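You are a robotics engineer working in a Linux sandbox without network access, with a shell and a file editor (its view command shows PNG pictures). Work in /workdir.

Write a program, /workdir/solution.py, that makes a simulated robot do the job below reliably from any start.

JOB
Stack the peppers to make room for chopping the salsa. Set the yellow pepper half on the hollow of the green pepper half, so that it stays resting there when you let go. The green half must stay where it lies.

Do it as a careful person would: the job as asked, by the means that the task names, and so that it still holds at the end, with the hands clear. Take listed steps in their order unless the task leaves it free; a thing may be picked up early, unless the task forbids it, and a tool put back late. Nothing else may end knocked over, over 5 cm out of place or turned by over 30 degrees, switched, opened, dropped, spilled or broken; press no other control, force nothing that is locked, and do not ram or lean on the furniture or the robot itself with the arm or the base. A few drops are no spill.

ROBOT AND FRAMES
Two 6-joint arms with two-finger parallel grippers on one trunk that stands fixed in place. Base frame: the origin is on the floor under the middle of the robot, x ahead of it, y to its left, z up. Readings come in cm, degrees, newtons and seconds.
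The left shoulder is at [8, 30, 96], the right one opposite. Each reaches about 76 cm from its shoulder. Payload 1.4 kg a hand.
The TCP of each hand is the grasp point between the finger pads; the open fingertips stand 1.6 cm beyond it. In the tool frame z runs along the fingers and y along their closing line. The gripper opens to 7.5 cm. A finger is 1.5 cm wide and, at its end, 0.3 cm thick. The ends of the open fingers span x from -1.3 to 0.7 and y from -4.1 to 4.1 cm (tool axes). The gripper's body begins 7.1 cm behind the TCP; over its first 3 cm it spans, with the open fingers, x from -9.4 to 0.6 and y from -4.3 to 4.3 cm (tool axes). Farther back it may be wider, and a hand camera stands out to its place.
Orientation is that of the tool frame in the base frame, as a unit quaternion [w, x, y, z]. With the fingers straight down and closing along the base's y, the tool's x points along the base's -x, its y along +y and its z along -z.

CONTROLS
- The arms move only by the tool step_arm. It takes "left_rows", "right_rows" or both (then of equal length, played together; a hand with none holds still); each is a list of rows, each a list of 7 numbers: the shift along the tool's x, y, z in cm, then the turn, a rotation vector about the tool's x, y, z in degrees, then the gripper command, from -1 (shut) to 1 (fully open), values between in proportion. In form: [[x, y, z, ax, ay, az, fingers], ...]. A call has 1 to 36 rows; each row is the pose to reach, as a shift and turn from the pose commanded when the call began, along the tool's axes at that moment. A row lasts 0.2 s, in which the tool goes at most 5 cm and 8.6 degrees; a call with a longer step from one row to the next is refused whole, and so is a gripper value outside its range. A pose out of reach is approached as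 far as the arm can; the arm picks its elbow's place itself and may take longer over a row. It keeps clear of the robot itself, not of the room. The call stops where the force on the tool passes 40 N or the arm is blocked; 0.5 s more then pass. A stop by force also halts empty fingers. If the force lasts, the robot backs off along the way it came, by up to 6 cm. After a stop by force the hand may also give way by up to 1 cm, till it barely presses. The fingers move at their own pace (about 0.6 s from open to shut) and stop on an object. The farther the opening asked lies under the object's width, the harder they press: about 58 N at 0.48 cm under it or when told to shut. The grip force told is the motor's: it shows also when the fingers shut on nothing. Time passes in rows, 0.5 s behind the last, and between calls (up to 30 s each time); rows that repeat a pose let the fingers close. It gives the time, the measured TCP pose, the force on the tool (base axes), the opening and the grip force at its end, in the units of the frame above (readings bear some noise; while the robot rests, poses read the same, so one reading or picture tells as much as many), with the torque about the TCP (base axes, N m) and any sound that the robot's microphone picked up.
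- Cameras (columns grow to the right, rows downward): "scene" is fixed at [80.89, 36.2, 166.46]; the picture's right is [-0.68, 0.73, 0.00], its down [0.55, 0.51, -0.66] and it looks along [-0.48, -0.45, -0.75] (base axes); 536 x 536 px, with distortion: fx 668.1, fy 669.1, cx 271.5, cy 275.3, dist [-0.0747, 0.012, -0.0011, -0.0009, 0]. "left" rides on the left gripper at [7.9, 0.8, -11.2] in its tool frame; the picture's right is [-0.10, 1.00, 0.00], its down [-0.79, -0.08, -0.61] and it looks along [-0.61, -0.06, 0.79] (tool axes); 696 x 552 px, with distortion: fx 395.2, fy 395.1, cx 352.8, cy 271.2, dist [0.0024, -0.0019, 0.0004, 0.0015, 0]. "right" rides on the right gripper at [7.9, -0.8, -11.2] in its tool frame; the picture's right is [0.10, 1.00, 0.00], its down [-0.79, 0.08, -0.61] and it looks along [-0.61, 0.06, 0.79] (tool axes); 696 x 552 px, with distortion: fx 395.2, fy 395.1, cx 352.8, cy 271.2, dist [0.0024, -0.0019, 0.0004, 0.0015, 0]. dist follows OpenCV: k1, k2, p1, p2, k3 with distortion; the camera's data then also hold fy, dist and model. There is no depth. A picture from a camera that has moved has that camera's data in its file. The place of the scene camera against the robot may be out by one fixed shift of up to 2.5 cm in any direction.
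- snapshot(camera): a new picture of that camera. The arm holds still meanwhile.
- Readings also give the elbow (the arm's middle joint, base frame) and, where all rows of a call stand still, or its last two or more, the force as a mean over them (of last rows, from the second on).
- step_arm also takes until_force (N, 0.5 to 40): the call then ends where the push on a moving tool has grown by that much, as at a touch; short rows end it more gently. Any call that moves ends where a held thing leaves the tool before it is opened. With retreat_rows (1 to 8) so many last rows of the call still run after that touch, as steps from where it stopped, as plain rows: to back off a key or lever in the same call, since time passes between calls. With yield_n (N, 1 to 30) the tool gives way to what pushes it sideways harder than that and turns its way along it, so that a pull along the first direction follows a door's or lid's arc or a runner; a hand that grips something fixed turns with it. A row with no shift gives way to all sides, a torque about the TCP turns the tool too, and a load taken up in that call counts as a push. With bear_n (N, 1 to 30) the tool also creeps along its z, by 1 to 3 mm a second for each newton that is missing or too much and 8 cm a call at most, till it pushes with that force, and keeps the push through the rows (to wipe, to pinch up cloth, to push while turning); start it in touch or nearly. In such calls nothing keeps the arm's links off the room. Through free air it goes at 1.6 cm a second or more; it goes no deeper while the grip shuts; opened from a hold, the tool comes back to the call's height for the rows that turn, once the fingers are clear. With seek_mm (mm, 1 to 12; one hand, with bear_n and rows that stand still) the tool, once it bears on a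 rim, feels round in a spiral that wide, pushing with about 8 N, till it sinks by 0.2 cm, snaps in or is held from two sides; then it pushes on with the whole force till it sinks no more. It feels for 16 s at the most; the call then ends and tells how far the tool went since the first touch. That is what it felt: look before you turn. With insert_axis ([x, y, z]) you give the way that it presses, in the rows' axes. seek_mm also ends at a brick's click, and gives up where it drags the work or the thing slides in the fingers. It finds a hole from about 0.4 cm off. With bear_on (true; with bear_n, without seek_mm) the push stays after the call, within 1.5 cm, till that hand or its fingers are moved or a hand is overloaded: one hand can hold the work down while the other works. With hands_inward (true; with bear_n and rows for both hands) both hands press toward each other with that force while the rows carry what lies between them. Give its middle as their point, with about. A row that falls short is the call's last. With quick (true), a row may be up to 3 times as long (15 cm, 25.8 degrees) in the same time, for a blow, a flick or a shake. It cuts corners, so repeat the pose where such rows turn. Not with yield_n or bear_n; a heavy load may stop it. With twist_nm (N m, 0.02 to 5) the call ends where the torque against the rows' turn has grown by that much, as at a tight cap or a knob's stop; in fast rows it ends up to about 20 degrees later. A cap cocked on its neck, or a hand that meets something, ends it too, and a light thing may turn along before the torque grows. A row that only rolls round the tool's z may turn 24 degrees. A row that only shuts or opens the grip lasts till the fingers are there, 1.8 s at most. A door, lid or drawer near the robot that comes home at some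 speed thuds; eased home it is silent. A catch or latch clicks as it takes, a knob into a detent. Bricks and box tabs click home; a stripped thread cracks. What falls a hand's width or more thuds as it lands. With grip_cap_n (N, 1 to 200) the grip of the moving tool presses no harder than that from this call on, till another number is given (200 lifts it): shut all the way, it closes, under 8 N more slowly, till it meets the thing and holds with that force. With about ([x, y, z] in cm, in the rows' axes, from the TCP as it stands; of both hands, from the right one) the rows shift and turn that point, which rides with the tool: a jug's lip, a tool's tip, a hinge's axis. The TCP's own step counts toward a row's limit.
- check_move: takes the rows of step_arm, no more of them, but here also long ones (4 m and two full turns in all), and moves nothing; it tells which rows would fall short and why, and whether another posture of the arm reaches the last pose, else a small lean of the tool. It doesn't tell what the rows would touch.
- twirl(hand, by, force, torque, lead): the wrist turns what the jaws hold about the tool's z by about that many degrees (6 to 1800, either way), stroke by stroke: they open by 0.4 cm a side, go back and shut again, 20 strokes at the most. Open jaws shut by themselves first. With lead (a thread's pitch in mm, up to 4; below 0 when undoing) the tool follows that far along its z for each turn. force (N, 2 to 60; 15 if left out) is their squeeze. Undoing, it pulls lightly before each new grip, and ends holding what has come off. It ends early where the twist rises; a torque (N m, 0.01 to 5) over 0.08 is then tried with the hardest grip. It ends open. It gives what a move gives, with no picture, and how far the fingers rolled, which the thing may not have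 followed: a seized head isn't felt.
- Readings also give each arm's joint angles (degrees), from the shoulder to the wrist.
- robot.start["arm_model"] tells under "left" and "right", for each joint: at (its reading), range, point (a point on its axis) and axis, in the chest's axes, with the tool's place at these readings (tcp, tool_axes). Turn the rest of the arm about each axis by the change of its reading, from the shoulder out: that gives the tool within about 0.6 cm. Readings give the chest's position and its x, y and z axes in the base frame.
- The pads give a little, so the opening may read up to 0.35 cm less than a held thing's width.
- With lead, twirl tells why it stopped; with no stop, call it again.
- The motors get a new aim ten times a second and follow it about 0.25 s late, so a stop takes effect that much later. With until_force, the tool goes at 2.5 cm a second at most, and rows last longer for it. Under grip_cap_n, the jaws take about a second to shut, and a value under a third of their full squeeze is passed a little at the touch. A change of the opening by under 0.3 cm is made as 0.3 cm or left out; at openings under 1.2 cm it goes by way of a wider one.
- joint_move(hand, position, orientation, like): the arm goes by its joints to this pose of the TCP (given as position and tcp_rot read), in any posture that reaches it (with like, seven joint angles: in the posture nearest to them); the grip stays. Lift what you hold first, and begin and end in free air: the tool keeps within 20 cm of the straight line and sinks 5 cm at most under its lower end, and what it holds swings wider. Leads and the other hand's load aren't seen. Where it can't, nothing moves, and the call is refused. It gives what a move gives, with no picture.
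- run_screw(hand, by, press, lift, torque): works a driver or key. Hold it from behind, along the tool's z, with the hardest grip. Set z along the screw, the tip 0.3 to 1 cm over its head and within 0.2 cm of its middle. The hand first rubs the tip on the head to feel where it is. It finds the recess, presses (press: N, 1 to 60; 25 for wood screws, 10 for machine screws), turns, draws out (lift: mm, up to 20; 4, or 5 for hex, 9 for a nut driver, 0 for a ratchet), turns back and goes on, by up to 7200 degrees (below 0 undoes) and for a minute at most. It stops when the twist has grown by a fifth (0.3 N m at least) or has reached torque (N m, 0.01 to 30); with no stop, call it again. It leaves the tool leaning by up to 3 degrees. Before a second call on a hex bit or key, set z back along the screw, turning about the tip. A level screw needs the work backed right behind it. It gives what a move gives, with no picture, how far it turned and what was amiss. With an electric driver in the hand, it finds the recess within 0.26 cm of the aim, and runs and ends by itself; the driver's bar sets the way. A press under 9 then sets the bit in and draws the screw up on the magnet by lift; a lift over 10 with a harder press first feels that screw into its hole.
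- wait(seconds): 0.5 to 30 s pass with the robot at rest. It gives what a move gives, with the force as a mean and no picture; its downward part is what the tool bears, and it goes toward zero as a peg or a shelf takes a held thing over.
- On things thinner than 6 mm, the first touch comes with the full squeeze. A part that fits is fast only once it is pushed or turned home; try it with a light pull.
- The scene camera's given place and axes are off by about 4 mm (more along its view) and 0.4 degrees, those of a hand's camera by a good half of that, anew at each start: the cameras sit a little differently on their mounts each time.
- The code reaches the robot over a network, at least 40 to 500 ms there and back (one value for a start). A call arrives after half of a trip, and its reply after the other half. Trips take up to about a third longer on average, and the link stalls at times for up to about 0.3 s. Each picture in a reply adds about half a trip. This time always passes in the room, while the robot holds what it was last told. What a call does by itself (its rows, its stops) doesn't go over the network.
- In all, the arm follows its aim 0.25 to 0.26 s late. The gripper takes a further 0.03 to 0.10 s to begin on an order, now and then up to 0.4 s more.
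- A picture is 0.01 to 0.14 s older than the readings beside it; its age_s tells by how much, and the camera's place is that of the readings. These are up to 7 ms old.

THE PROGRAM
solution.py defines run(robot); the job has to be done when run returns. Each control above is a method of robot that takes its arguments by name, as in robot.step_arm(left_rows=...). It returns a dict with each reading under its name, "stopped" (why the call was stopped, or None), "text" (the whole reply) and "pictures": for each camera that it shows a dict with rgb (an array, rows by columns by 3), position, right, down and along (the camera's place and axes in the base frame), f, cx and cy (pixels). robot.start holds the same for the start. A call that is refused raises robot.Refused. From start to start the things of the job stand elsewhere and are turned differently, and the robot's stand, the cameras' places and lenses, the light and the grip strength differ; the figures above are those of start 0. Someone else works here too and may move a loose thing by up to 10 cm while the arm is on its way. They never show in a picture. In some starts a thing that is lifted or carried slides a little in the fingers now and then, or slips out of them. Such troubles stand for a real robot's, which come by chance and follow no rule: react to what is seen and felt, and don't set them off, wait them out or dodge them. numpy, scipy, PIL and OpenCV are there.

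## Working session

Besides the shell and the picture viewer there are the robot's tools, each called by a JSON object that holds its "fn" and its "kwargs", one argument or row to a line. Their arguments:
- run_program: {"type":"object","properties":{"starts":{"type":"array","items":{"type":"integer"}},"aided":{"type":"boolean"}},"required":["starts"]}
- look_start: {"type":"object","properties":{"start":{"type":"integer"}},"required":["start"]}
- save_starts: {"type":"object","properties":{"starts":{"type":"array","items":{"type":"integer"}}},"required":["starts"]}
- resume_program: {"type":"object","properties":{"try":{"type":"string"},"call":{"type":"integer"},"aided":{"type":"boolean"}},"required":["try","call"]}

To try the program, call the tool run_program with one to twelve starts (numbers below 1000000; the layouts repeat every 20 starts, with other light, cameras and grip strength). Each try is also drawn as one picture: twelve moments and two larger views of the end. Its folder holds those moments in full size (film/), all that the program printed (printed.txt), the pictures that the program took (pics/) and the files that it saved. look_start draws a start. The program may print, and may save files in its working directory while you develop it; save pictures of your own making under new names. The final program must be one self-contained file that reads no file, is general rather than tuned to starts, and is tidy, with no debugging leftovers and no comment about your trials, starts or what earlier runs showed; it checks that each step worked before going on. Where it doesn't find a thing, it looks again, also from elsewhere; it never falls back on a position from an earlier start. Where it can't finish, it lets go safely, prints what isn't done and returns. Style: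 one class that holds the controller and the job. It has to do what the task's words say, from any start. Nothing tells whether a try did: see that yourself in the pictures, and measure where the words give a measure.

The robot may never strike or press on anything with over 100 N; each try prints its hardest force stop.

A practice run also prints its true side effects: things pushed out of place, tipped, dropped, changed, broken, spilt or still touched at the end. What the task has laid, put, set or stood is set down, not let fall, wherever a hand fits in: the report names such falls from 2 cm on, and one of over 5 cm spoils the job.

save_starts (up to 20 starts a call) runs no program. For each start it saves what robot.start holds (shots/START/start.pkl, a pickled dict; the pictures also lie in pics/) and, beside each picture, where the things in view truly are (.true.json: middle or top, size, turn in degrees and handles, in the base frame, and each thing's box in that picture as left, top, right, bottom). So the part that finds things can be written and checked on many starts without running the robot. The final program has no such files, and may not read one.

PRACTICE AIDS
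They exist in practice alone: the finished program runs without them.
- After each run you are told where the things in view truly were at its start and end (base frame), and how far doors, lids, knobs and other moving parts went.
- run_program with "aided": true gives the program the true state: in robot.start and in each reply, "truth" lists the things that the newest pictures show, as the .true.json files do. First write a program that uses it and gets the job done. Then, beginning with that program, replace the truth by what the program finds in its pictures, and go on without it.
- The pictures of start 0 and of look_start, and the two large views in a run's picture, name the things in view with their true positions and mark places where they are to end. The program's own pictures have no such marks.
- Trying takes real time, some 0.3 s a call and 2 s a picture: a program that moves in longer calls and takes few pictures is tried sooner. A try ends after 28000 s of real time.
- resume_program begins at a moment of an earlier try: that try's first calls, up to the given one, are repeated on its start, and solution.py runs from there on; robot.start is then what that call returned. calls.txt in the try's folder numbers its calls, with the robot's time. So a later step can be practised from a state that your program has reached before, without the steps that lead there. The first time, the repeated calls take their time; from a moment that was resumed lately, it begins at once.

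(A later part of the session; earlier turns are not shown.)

View /workdir/dev/m0.png

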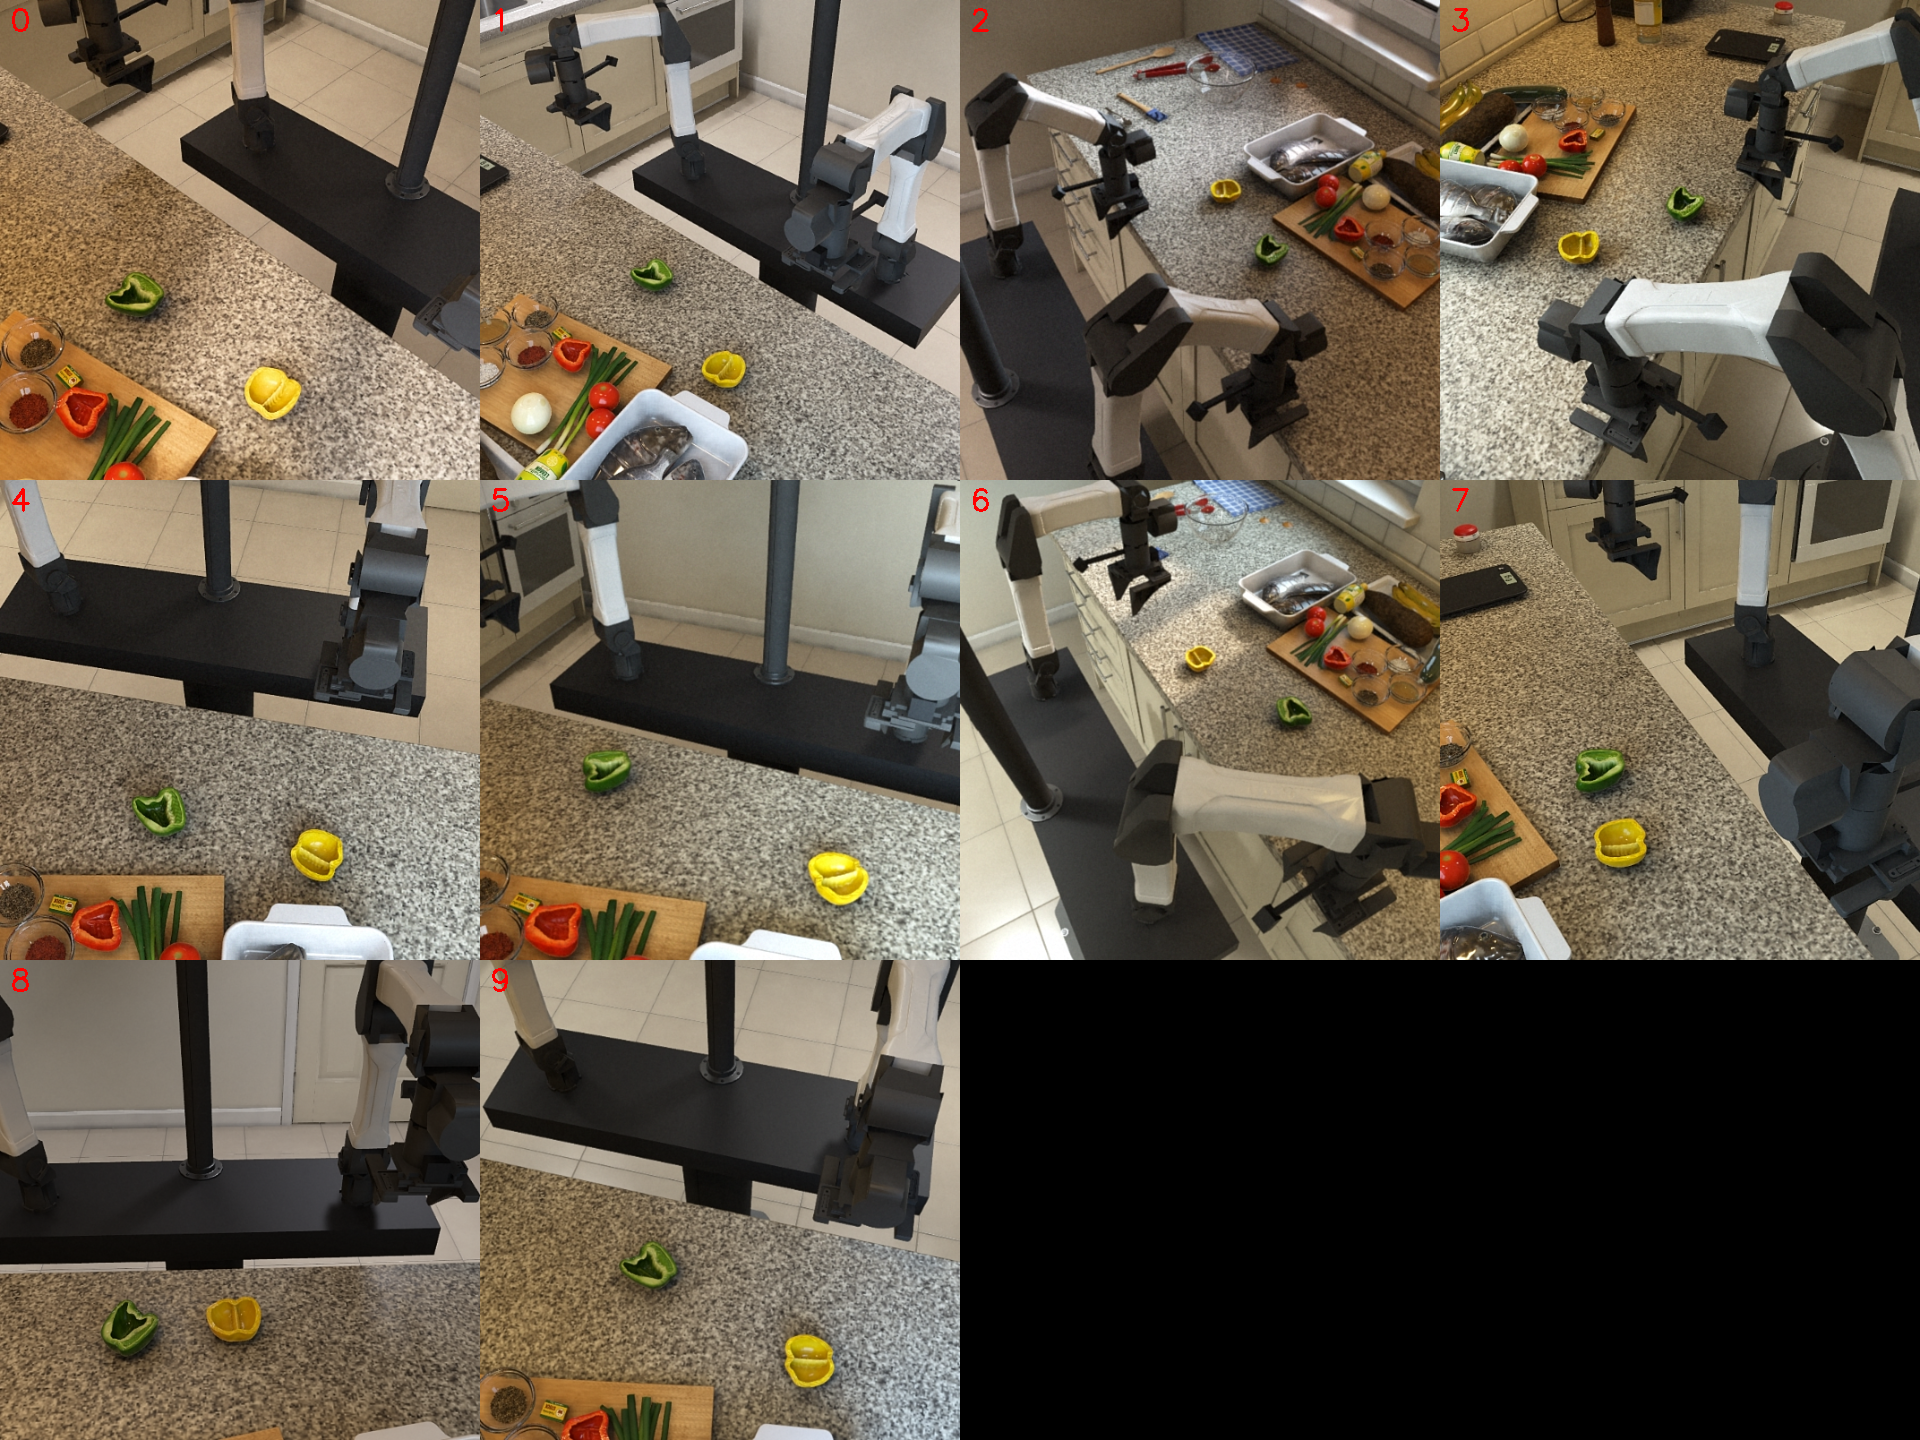

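View /workdir/dev/m1.png

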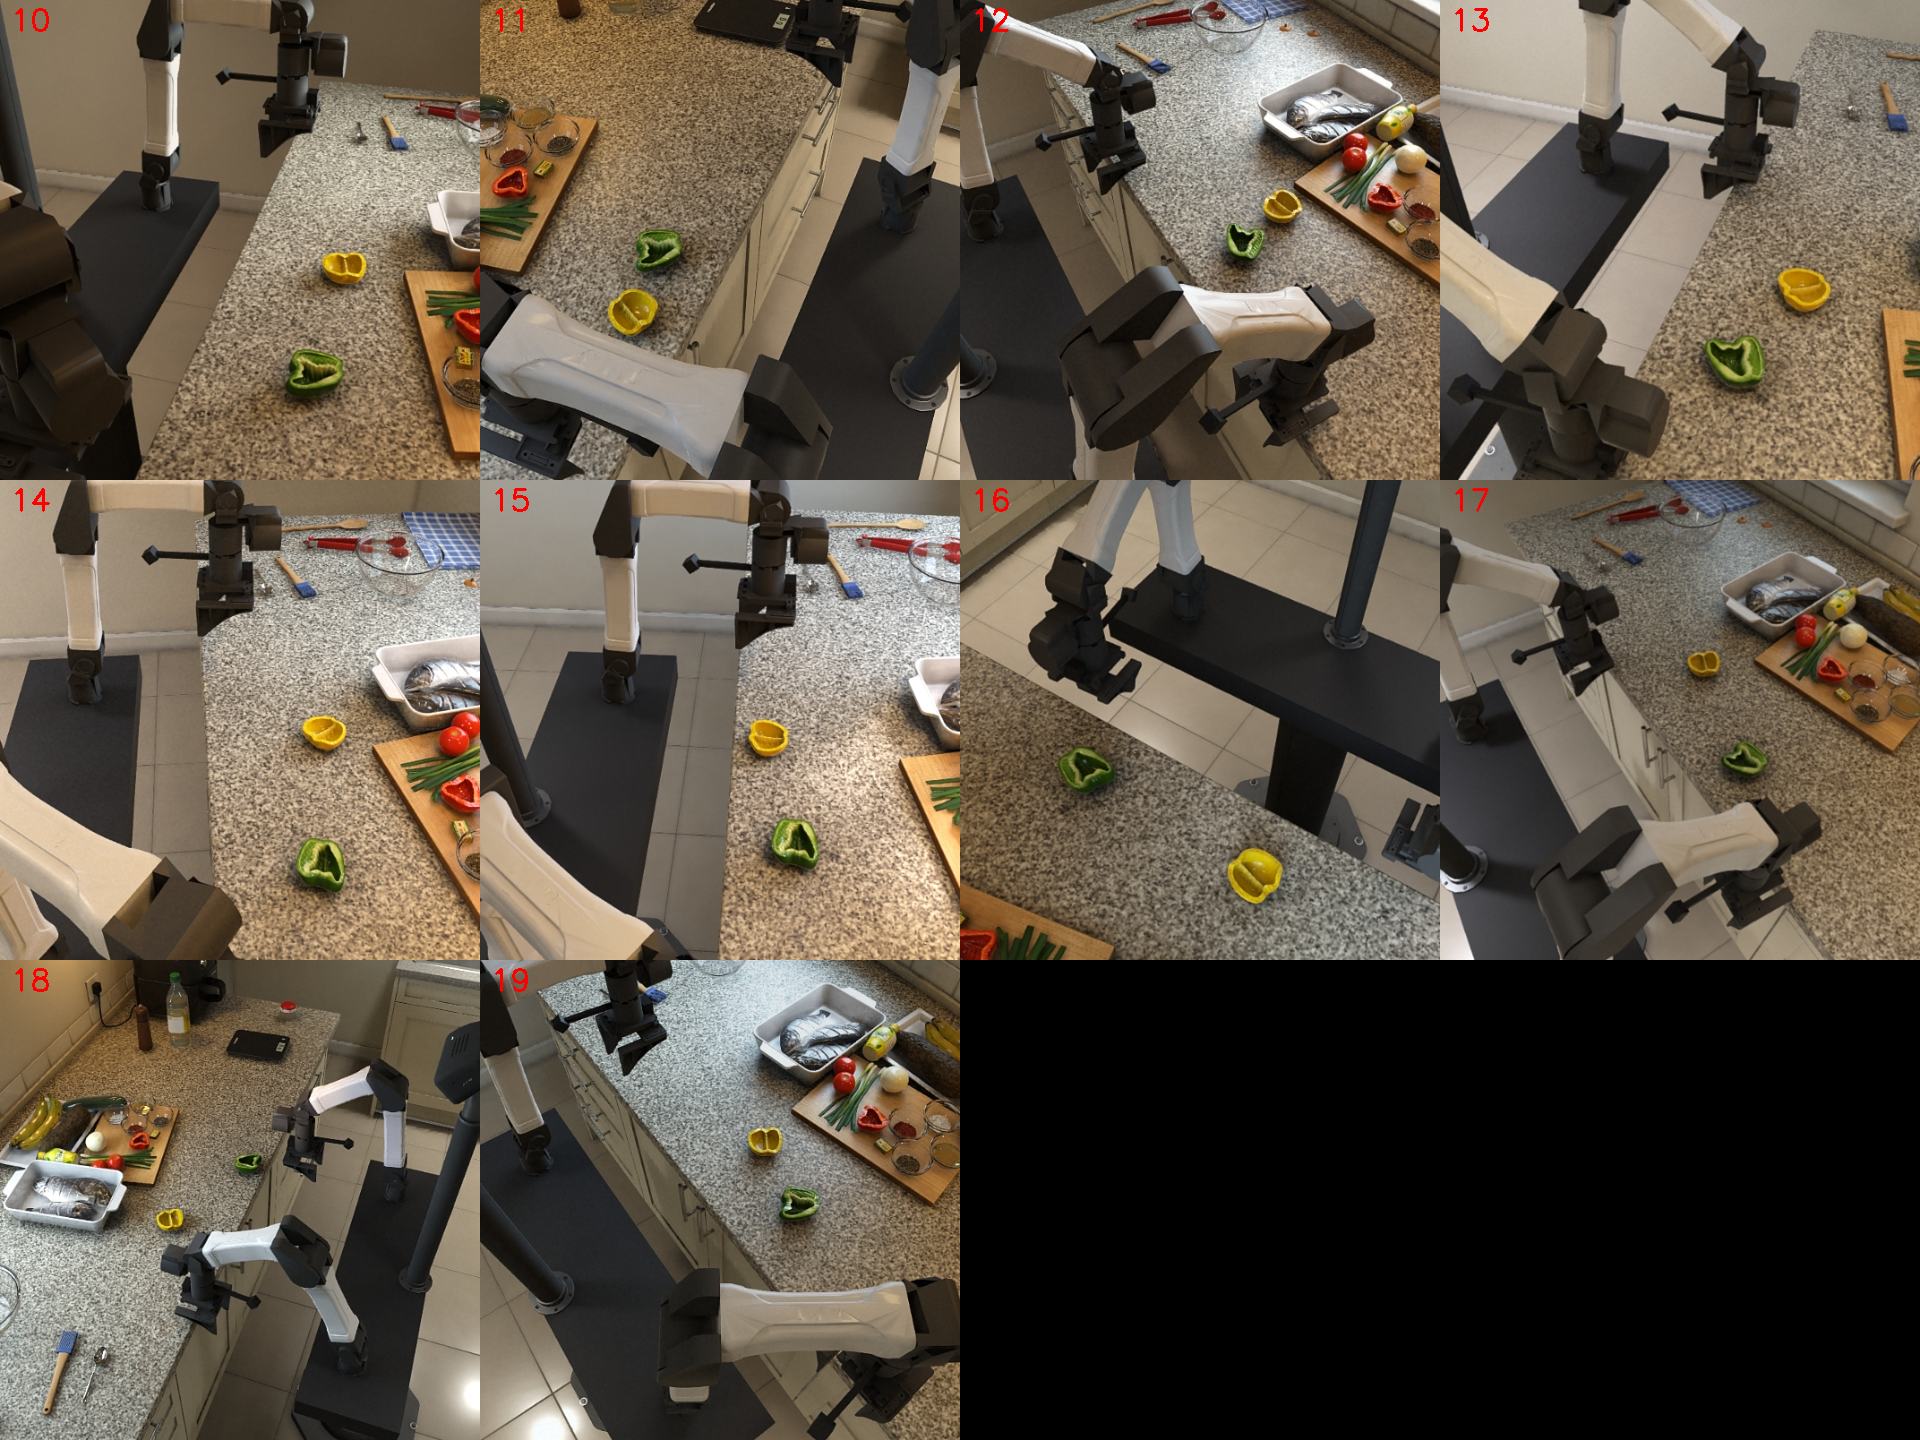

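```bash
cd /workdir; cat > dev/crop.py <<'E'
import pickle, numpy as np, cv2, json
from PIL import Image
for name in ['yellow','green']:
    ims=[]
    for s in range(20):
        d=pickle.load(open(f'shots/{s}/start.pkl','rb'))
        t=[t for t in json.load(open(f'shots/{s}/pics/000_scene.true.json'))['things'] if t['name'].startswith(name)][0]
        im=d['pictures']['scene']['rgb']
        b=t['box']; cx=(b[0]+b[2])//2; cy=(b[1]+b[3])//2; r=int(max(b[2]-b[0],b[3]-b[1])*0.62)
        c=cv2.resize(im[cy-r:cy+r,cx-r:cx+r],(300,300),interpolation=cv2.INTER_CUBIC)
        cv2.putText(c,f"{s} {t['yaw']}",(5,20),0,0.7,(255,0,0),2)
        ims.append(c)
    Image.fromarray(np.vstack([np.hstack(ims[i*5:i*5+5]) for i in range(4)])).save(f'dev/c_{name}.png')
E
python3 dev/crop.py
```

```text
(no output)
```

View /workdir/dev/c_yellow.png

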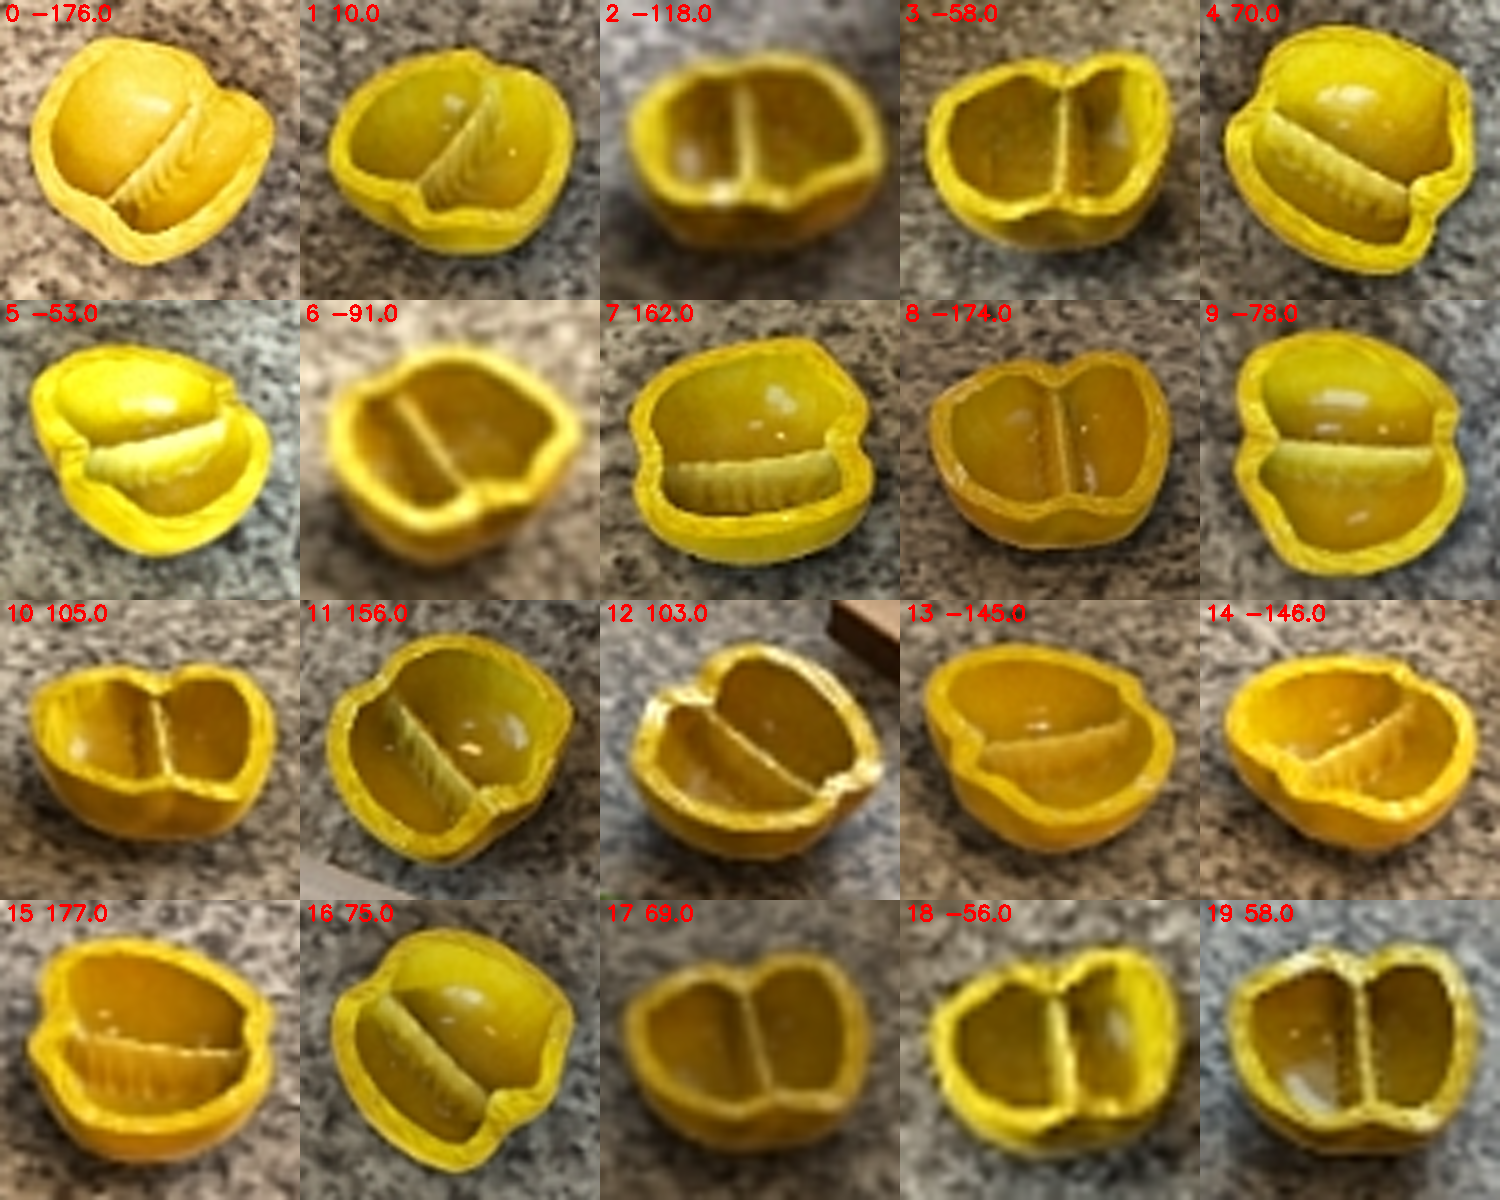

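View /workdir/dev/c_green.png

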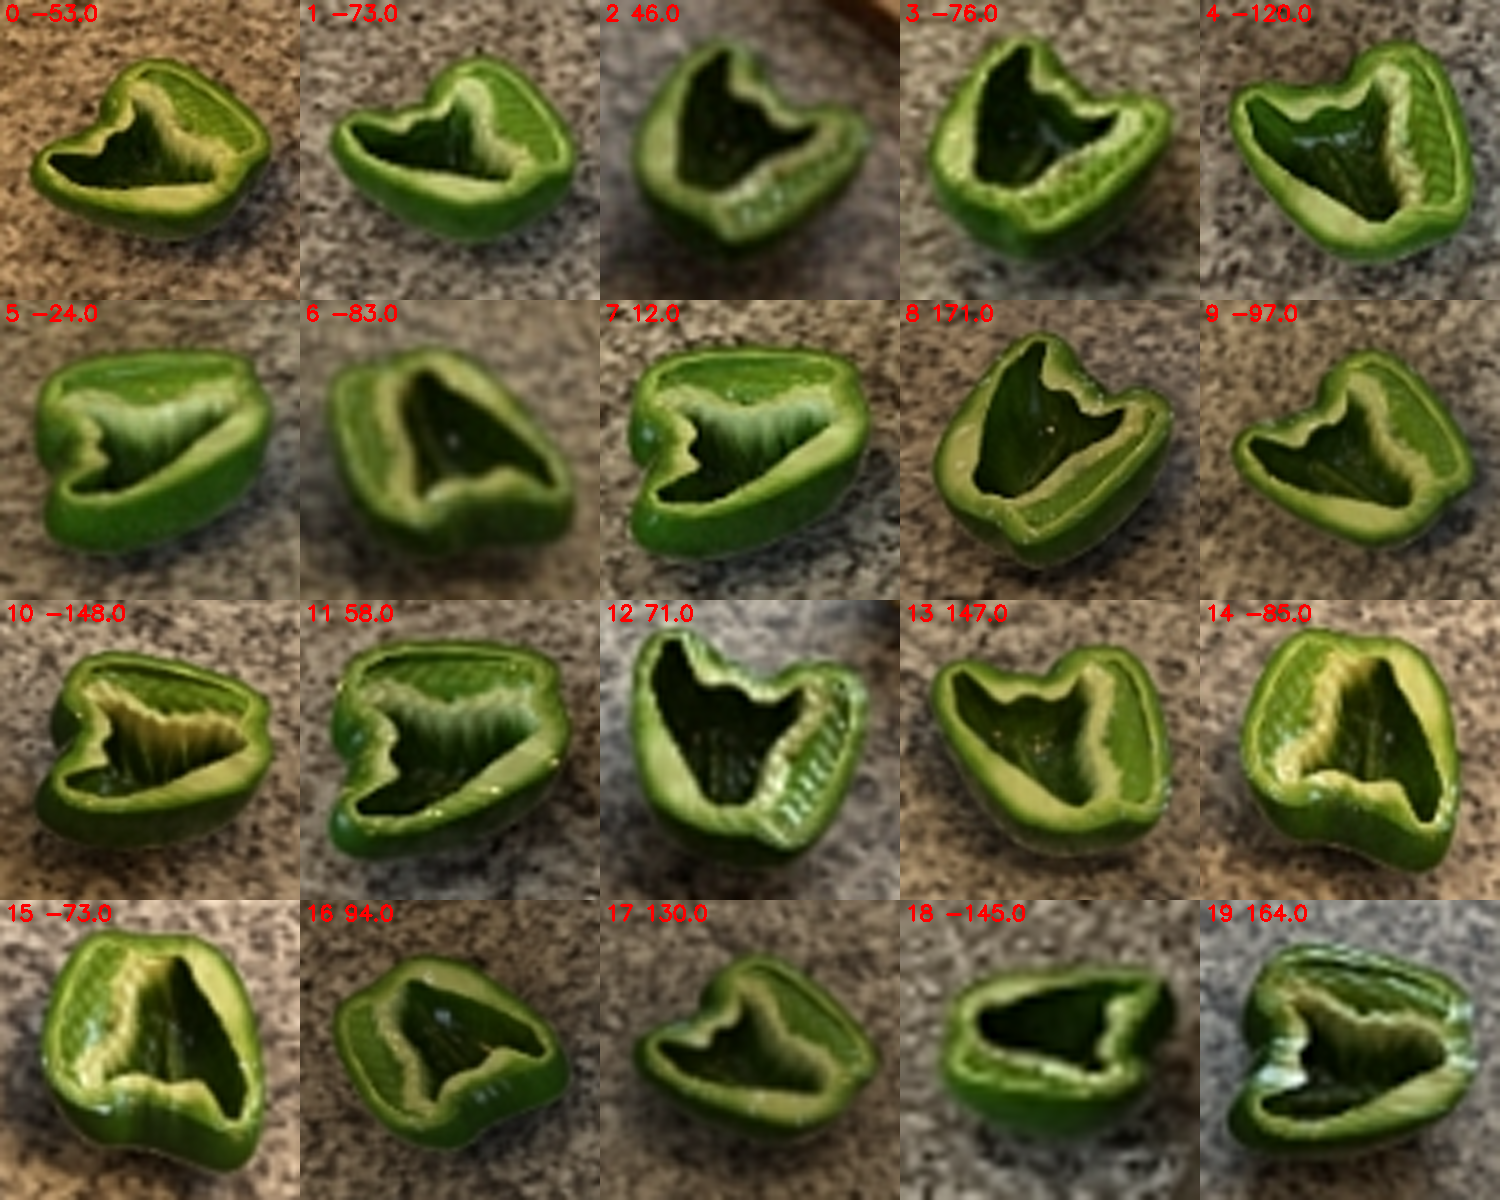

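```bash
cd /workdir; cat > dev/kin.py <<'E'
import pickle, numpy as np
from scipy.spatial.transform import Rotation as Rot
def fk(model,q,chest=np.array([0,0,96.])):
    R=np.eye(3); t=np.zeros(3); pts=[]
    for a,p,ax,qq in zip(model['at'],model['point'],model['axis'],q):
        p=np.array(p); ax=np.array(ax)
        pts.append(R@p+t+chest)
        if np.linalg.norm(ax)<.5: continue
        r=Rot.from_rotvec(ax/np.linalg.norm(ax)*np.radians(qq-a)).as_matrix()
        t=t+R@(p-r@p); R=R@r
    return R@np.array(model['tcp'])+t+chest, R@np.array(model['tool_axes']).T, np.array(pts)
if __name__=='__main__':
    np.set_printoptions(precision=2,suppress=True)
    for s in (0,3):
        d=pickle.load(open(f'shots/{s}/start.pkl','rb'))
        for h in ('left','right'):
            m=d['arm_model'][h]
            print(s,h,m['at'])
            for q in ([0,0,0,90,0,90,0],[0,0,0,0,0,90,0],[0,0,0,2,0,90,0],[0,0,0,90,0,120,0],[0,0,0,90,0,90,30],[20,0,0,90,0,90,0]):
                p,R,pts=fk(m,q)
                print(q,p,R.T.ravel()); print('    ',pts[[0,1,3,4,5,6]].ravel())
E
python3 dev/kin.py
```

```text
0 left [-0.08, 4.81, 0.0, 87.37, 87.55, 89.74, -0.18]
[0, 0, 0, 90, 0, 90, 0] [ 56.54  30.   124.  ] [-0. -0. -1. -0.  1. -0.  1.  0. -0.]
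     [  6.    30.    91.91   8.    30.    96.     8.    29.99 122.4   32.51
  30.   128.4   39.9   30.   132.34  43.44  30.01 128.4 ]
[0, 0, 0, 0, 0, 90, 0] [  6.4   29.99 170.94] [ 1.  0. -0. -0.  1.  0.  0. -0.  1.]
     [  6.    30.    91.91   8.    30.    96.     8.    29.99 122.4    2.
  30.   146.91  -1.95  30.   154.31   2.    30.   157.84]
[0, 0, 0, 2, 0, 90, 0] [  8.1   29.99 170.97] [ 1.    0.   -0.04 -0.    1.    0.    0.04 -0.    1.  ]
     [  6.    30.    91.91   8.    30.    96.     8.    29.99 122.4    2.86
  30.   147.11  -0.83  30.   154.64   3.24  30.   158.03]
[0, 0, 0, 90, 0, 120, 0] [ 54.31  38.32 124.  ] [-0.   -0.   -1.   -0.5   0.87 -0.    0.87  0.5  -0.  ]
     [  6.    30.    91.91   8.    30.    96.     8.    29.99 122.4   32.51
  30.   128.4   39.9   30.   132.34  42.96  31.77 128.4 ]
[0, 0, 0, 90, 0, 90, 30] [ 56.54  27.8  124.59] [-0.   -0.5  -0.87 -0.    0.87 -0.5   1.    0.   -0.  ]
     [  6.    30.    91.91   8.    30.    96.     8.    29.99 122.4   32.51
  30.   128.4   39.9   30.   132.34  43.44  30.01 128.4 ]
[20, 0, 0, 90, 0, 90, 0] [ 53.49  12.72 124.  ] [-0.    0.   -1.    0.34  0.94 -0.    0.94 -0.34 -0.  ]
     [  6.    30.    91.91   7.88  29.31  96.     7.87  29.31 122.4   30.91
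  20.93 128.4   37.86  18.41 132.34  41.18  17.2  128.4 ]
0 right [-36.21, 1.31, 0.0, 90.75, 87.45, 90.46, -36.08]
[0, 0, 0, 90, 0, 90, 0] [ 56.53 -30.   124.  ] [-0.  0. -1.  0.  1.  0.  1. -0. -0.]
     [  6.   -30.    91.91   8.   -30.    96.     8.   -30.   122.4   32.5
 -30.   128.4   39.9  -30.   132.35  43.43 -30.   128.4 ]
[0, 0, 0, 0, 0, 90, 0] [  6.4  -30.   170.93] [ 1. -0. -0.  0.  1.  0.  0. -0.  1.]
     [  6.   -30.    91.91   8.   -30.    96.     8.   -30.   122.4    2.
 -30.   146.9   -1.95 -30.   154.3    1.99 -30.   157.83]
[0, 0, 0, 2, 0, 90, 0] [  8.1  -30.   170.95] [ 1.   -0.   -0.03  0.    1.    0.    0.03 -0.    1.  ]
     [  6.   -30.    91.91   8.   -30.    96.     8.   -30.   122.4    2.85
 -30.   147.09  -0.84 -30.   154.63   3.23 -30.   158.02]
[0, 0, 0, 90, 0, 120, 0] [ 54.3  -38.32 124.  ] [-0.    0.   -1.    0.5   0.87 -0.    0.87 -0.5  -0.  ]
     [  6.   -30.    91.91   8.   -30.    96.     8.   -30.   122.4   32.5
 -30.   128.4   39.9  -30.   132.35  42.96 -31.76 128.4 ]
[0, 0, 0, 90, 0, 90, 30] [ 56.53 -27.8  124.59] [-0.    0.5  -0.87  0.    0.87  0.5   1.   -0.   -0.  ]
     [  6.   -30.    91.91   8.   -30.    96.     8.   -30.   122.4   32.5
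 -30.   128.4   39.9  -30.   132.35  43.43 -30.   128.4 ]
[20, 0, 0, 90, 0, 90, 0] [ 53.49 -12.72 124.  ] [-0.   -0.   -1.   -0.34  0.94  0.    0.94  0.34 -0.  ]
     [  6.   -30.    91.91   7.88 -29.31  96.     7.88 -29.32 122.4   30.9
 -20.94 128.4   37.86 -18.4  132.35  41.17 -17.2  128.4 ]
3 left [-0.36, 26.57, 0.0, 93.03, 60.0, 90.45, -0.34]
[0, 0, 0, 90, 0, 90, 0] [ 56.54  30.   123.99] [-0. -0. -1.  0.  1. -0.  1. -0. -0.]
     [  6.    30.    91.91   8.    30.    96.     8.    29.99 122.4   32.51
  30.   128.4   39.91  30.01 132.35  43.44  30.   128.39]
[0, 0, 0, 0, 0, 90, 0] [  6.41  30.   170.94] [ 1. -0. -0.  0.  1.  0.  0. -0.  1.]
     [  6.    30.    91.91   8.    30.    96.     8.    29.99 122.4    2.
  30.   146.91  -1.94  30.   154.3    2.01  30.   157.84]
[0, 0, 0, 2, 0, 90, 0] [  8.11  30.   170.96] [ 1.   -0.   -0.03  0.    1.    0.    0.03 -0.    1.  ]
     [  6.    30.    91.91   8.    30.    96.     8.    29.99 122.4    2.86
  30.   147.1   -0.82  30.   154.63   3.25  30.   158.02]
[0, 0, 0, 90, 0, 120, 0] [ 54.31  38.32 123.99] [ 0.   -0.   -1.   -0.5   0.87 -0.    0.87  0.5  -0.  ]
     [  6.    30.    91.91   8.    30.    96.     8.    29.99 122.4   32.51
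  30.   128.4   39.91  30.01 132.35  42.97  31.77 128.39]
[0, 0, 0, 90, 0, 90, 30] [ 56.54  27.8  124.58] [-0.   -0.5  -0.87  0.    0.87 -0.5   1.   -0.   -0.  ]
     [  6.    30.    91.91   8.    30.    96.     8.    29.99 122.4   32.51
  30.   128.4   39.91  30.01 132.35  43.44  30.   128.39]
[20, 0, 0, 90, 0, 90, 0] [ 53.49  12.72 123.99] [-0.   -0.   -1.    0.34  0.94 -0.    0.94 -0.34 -0.  ]
     [  6.    30.    91.91   7.88  29.31  96.     7.88  29.31 122.4   30.91
  20.93 128.4   37.86  18.41 132.35  41.18  17.2  128.39]
3 right [-0.26, 26.68, 0.0, 93.21, 59.79, 89.95, -0.27]
[0, 0, 0, 90, 0, 90, 0] [ 56.52 -30.   124.  ] [ 0.  0. -1.  0.  1.  0.  1. -0.  0.]
     [  6.   -30.    91.91   8.   -30.    96.     8.   -30.   122.4   32.5
 -30.   128.4   39.9  -30.   132.35  43.43 -30.   128.4 ]
[0, 0, 0, 0, 0, 90, 0] [  6.39 -30.   170.93] [ 1.  0.  0. -0.  1.  0. -0. -0.  1.]
     [  6.   -30.    91.91   8.   -30.    96.     8.   -30.   122.4    2.
 -30.   146.9   -1.95 -30.   154.3    2.   -30.   157.83]
[0, 0, 0, 2, 0, 90, 0] [  8.09 -30.   170.95] [ 1.    0.   -0.03 -0.    1.    0.    0.03 -0.    1.  ]
     [  6.   -30.    91.91   8.   -30.    96.     8.   -30.   122.4    2.86
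 -30.   147.09  -0.83 -30.   154.63   3.24 -30.   158.02]
[0, 0, 0, 90, 0, 120, 0] [ 54.3  -38.31 124.  ] [ 0.    0.   -1.    0.5   0.87  0.    0.87 -0.5   0.  ]
     [  6.   -30.    91.91   8.   -30.    96.     8.   -30.   122.4   32.5
 -30.   128.4   39.9  -30.   132.35  42.95 -31.76 128.4 ]
[0, 0, 0, 90, 0, 90, 30] [ 56.52 -27.8  124.59] [ 0.    0.5  -0.87  0.    0.87  0.5   1.   -0.    0.  ]
     [  6.   -30.    91.91   8.   -30.    96.     8.   -30.   122.4   32.5
 -30.   128.4   39.9  -30.   132.35  43.43 -30.   128.4 ]
[20, 0, 0, 90, 0, 90, 0] [ 53.48 -12.72 124.  ] [-0.    0.   -1.   -0.34  0.94  0.    0.94  0.34  0.  ]
     [  6.   -30.    91.91   7.88 -29.32  96.     7.88 -29.31 122.4   30.9
 -20.94 128.4   37.85 -18.41 132.35  41.17 -17.2  128.4 ]
```

```bash
cd /workdir; cat > dev/base.py <<'E'
import numpy as np, pickle
from scipy.spatial.transform import Rotation as Rot
np.set_printoptions(precision=2,suppress=True)
UP=np.array([0,0,1.])
def unit(v): v=np.array(v,float); return v/np.linalg.norm(v)
def tool(az,tilt,roll):
    """fingers lean by tilt towards azimuth az; roll about z"""
    R0=np.diag([-1.,1,-1])
    return Rot.from_euler('z',az,degrees=True).as_matrix()@Rot.from_euler('y',-tilt,degrees=True).as_matrix()@R0@Rot.from_euler('z',roll,degrees=True).as_matrix()
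def ik(hand,p,R):
    s=np.array([6,30. if hand=='left' else -30.,96])
    W=p-16.64*R[:,2]-4.4*R[:,0]-s
    e=unit([W[0],W[1],0]); n=np.cross(UP,e); z=R[:,2]
    q6=np.degrees(np.arcsin(z@n)); a=unit(z-(z@n)*n)
    J=W-7.39*a; r=J@e-2; h=J[2]; d=np.hypot(r,h)
    c=(d*d-26.4**2-25.23**2)/(2*26.4*25.23)
    if c>1: return None,d
    el=np.arccos(c); q2=np.arctan2(r,h)-np.arctan2(25.23*np.sin(el),26.4+25.23*np.cos(el))
    q2=np.degrees(q2); q4=np.degrees(el)+13.76
    pitch=np.degrees(np.arctan2(a@e,a[2]))%360
    x0=np.cross(n,a); y0=np.cross(z,x0)
    q7=np.degrees(np.arctan2(R[:,0]@y0,R[:,0]@x0))
    return np.array([np.degrees(np.arctan2(e[1],e[0])),q2,q4,pitch-q2-q4,q6,q7]),d
class Dev:
    def __init__(s,robot):
        s.r=robot; s.last=dict(robot.start); s.g={'left':1,'right':1}; s.log=[]
        s.cmd={h:s.pose(h) for h in s.g}
    def pose(s,h):
        q=s.last[h+'_tcp_rot']
        return np.array(s.last[h+'_position'],float),Rot.from_quat([q[1],q[2],q[3],q[0]]).as_matrix()
    def take(s,rep,tag=''):
        s.last.update(rep); s.log.append((tag,rep)); return rep
    def move(s,h,p,R=None,g=None,v=3.,w=7.,hold=0,tag='',**kw):
        p0,R0=s.cmd[h]; p=np.array(p,float)
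        if R is None: R=R0
        if g is not None: s.g[h]=g
        d=R0.T@(p-p0); rv=np.degrees(Rot.from_matrix(R0.T@R).as_rotvec())
        n=int(min(36-hold,max(1,np.ceil(max(np.linalg.norm(d)/v,np.linalg.norm(rv)/w)))))
        rows=[[*map(float,d*k/n),*map(float,rv*k/n),float(s.g[h])] for k in list(range(1,n+1))+[n]*hold]
        rep=s.take(s.r.step_arm(**{h+'_rows':rows},**kw),tag)
        s.cmd[h]=(p,R); pm,Rm=s.pose(h)
        print(tag,h,'t',rep['time_s'],'to',p,'err',pm-p,np.degrees(Rot.from_matrix(Rm@R.T).as_rotvec()),'F',rep[h+'_ft_force'],'gap',rep[h+'_finger_gap'],rep[h+'_gripper_force'],'q',rep[h+'_joint angles'],rep['stopped'],list(rep.get('pictures',{})))
        return rep
    def snap(s,c,tag=''):
        return s.take(s.r.snapshot(camera=c),tag)
    def truth(s,name):
        for t in s.last.get('truth',[]):
            if t['name'].startswith(name): return t
    def save(s):
        pickle.dump((s.r.start,s.log),open('log.pkl','wb'))
E
cat > dev/e1.py <<'E'
def run(robot):
    d=Dev(robot)
    print(robot.start['truth'])
    Y=np.array(d.truth('yellow')['centre']); G=np.array(d.truth('green')['centre'])
    az=np.degrees(np.arctan2(Y[1]-30,Y[0]-6))
    R=tool(az,25,0)
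    p=Y+[0,0,1.5]-12*R[:,2]
    print(ik('left',p,R))
    rep=d.move('left',p,R,tag='look')
    print(rep['text']); print(rep.keys())
    rep=d.snap('left'); print(rep['text']); print(rep.keys())
    for roll in (45,90,-45,-90):
        R=tool(az,25,roll); p=Y+[0,0,1.5]-8*R[:,2]
        print(ik('left',p,R))
        d.move('left',p,R,tag='look'); d.snap('left')
    rep=robot.check_move(left_rows=[[0,0,30,0,0,0,1],[0,0,60,0,0,0,1]]); print(rep)
    az=np.degrees(np.arctan2(G[1]+30,G[0]-6))
    for roll in (0,45,90,-45,-90):
        R=tool(az,25,roll); p=G+[0,0,1.5]-8*R[:,2]
        print(ik('right',p,R))
        d.move('right',p,R,tag='look'); d.snap('right')
    d.snap('scene')
    d.save()
E
cat dev/base.py dev/e1.py > solution.py
```

```text
(no output)
```

{"fn": "run_program", "kwargs": {
  "starts": [0],
  "aided": true
}}

```text
start 0: the program ran to its end; ended at 38 s after 22 calls; force stops 0; side effects: none; picture: runs/002_start0/film.png
truly, at the start (base frame, cm): yellow pepper half middle [50.3, 12.1, 91.5], turned -176.0 degrees; green pepper half middle [52.2, -13.9, 91.8], turned -53.0 degrees; kitchen scale middle [54.0, -72.0, 90.9], turned -86.0 degrees
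truly, at the end (base frame, cm): yellow pepper half middle [50.3, 12.1, 91.5], turned -176.0 degrees; green pepper half middle [52.2, -13.9, 91.8], turned -53.0 degrees; pepper bowl middle [68.7, -15.8, 93.7], turned -90.0 degrees; stock cube middle [67.9, -9.4, 92.3], turned -90.0 degrees; red pepper half middle [69.6, -3.5, 93.4], turned -87.0 degrees; tomato middle [72.2, 7.9, 94.1]; paprika bowl middle [74.6, -9.3, 93.7], turned -90.0 degrees; spring onion middle [73.1, 6.7, 92.3], turned -162.0 degrees; oil bowl middle [76.7, -19.4, 93.7], turned -90.0 degrees; spring onion middle [73.5, 4.4, 92.2], turned -159.0 degrees; chopping board middle [74.8, -5.0, 90.9], turned -78.0 degrees; tomato middle [75.8, 11.5, 93.9]; spring onion middle [74.7, 3.0, 92.2], turned -152.0 degrees; sea bream middle [76.2, 19.8, 92.0]; sea bream middle [77.5, 29.0, 91.9]; baking dish middle [79.5, 24.6, 93.1], turned -82.0 degrees
22.7, 4.0, 0.8], 'yaw': -152.0, 'tilt': 11, 'foot_top_z': [91.2, 93.3]}, {'name': 'sea bream', 'centre': [76.2, 19.8, 92.0], 'corners': [[87.2, 18.6, 91.7], [85.5, 20.9, 91.2], [67.5, 23.0, 91.7], [70.5, 16.9, 92.4]], 'top_z': 93.8}, {'name': 'stock cube', 'centre': [67.9, -9.4, 92.3], 'size': [3.3, 2.4, 1.1], 'yaw': -90.0, 'tilt': 0, 'foot_top_z': [91.8, 92.9]}, {'name': 'chopping board', 'centre': [74.8, -5.0, 90.9], 'size': [36.7, 24.8, 1.8], 'yaw': -78.0, 'tilt': 0, 'foot_top_z': [90.0, 91.8]}, {'name': 'sea bream', 'centre': [77.5, 29.0, 91.9], 'corners': [[84.9, 27.6, 91.4], [86.9, 31.0, 91.4], [71.5, 29.9, 92.1], [69.6, 25.6, 91.0]], 'top_z': 93.7}, {'name': 'baking dish', 'centre': [79.5, 24.6, 93.1], 'size': [20.8, 34.5, 6.2], 'yaw': -82.0, 'tilt': 0, 'foot_top_z': [90.0, 96.2]}, {'name': 'paprika bowl', 'centre': [74.6, -9.3, 93.7], 'size': [8.7,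 8.7, 3.8], 'yaw': -90.0, 'tilt': 0, 'foot_top_z': [91.8, 95.6]}, {'name': 'pepper bowl', 'centre': [68.7, -15.8, 93.7], 'size': [8.7, 8.7, 3.8], 'yaw': -90.0, 'tilt': 0, 'foot_top_z': [91.8, 95.6]}, {'name': 'peeled onion', 'centre': [82.3, 1.9, 94.6], 'size': [6.2, 6.4, 5.6], 'yaw': -90.0, 'tilt': 0, 'foot_top_z': [91.8, 97.4]}], 'pictures': {}}
(array([19.21, 28.63, 63.66, 62.71,  0.  ,  0.  ]), np.float64(46.81428951314578))
look right t 21.9 to [ 49.01 -15.01 100.55] err [-0.27 -0.14  0.25] [-0.03 -0.09  0.12] F [-9.6, -4.7, -4.0] gap 7.5 0.1 q [19.1, 27.8, 0.0, 64.3, 62.8, 90.0, -0.1] None []
(array([14.91, 25.57, 69.45, 60.04,  1.82, 41.1 ]), np.float64(45.65542641829689))
look right t 24.8 to [ 49.01 -15.01 100.55] err [ 0.08  0.13 -0.38] [-0.49  0.45  0.55] F [9.1, 2.4, 3.0] gap 7.5 0.1 q [15.2, 26.6, 0.0, 68.6, 60.6, 88.5, 40.8] None []
(array([12.69, 18.69, 82.05, 54.4 ,  2.75, 84.09]), np.float64(42.73553647781939))
look right t 27.8 to [ 49.01 -15.01 100.55] err [ 0.03  0.06 -0.38] [-0.32  0.5   0.26] F [6.0, 2.3, 2.0] gap 7.5 0.0 q [12.8, 19.4, 0.0, 81.7, 54.7, 87.3, 83.8] None []
(array([ 23.52,  25.57,  69.45,  60.04,  -1.82, -41.1 ]), np.float64(45.65542641829688))
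look right t 33.4 to [ 49.01 -15.01 100.55] err [ 0.07 -0.16 -0.43] [ 0.02  0.83 -0.31] F [6.8, 2.7, 3.1] gap 7.5 0.0 q [23.1, 26.3, 0.0, 69.1, 60.4, 91.4, -41.0] None []
(array([ 25.73,  18.69,  82.05,  54.4 ,  -2.75, -84.09]), np.float64(42.73553647781939))
look right t 36.3 to [ 49.01 -15.01 100.55] err [ 0.15 -0.13 -0.34] [ 0.21  0.69 -0.37] F [6.5, 3.1, 3.0] gap 7.5 0.0 q [25.4, 19.4, 0.0, 81.6, 54.7, 92.4, -83.9] None []
```

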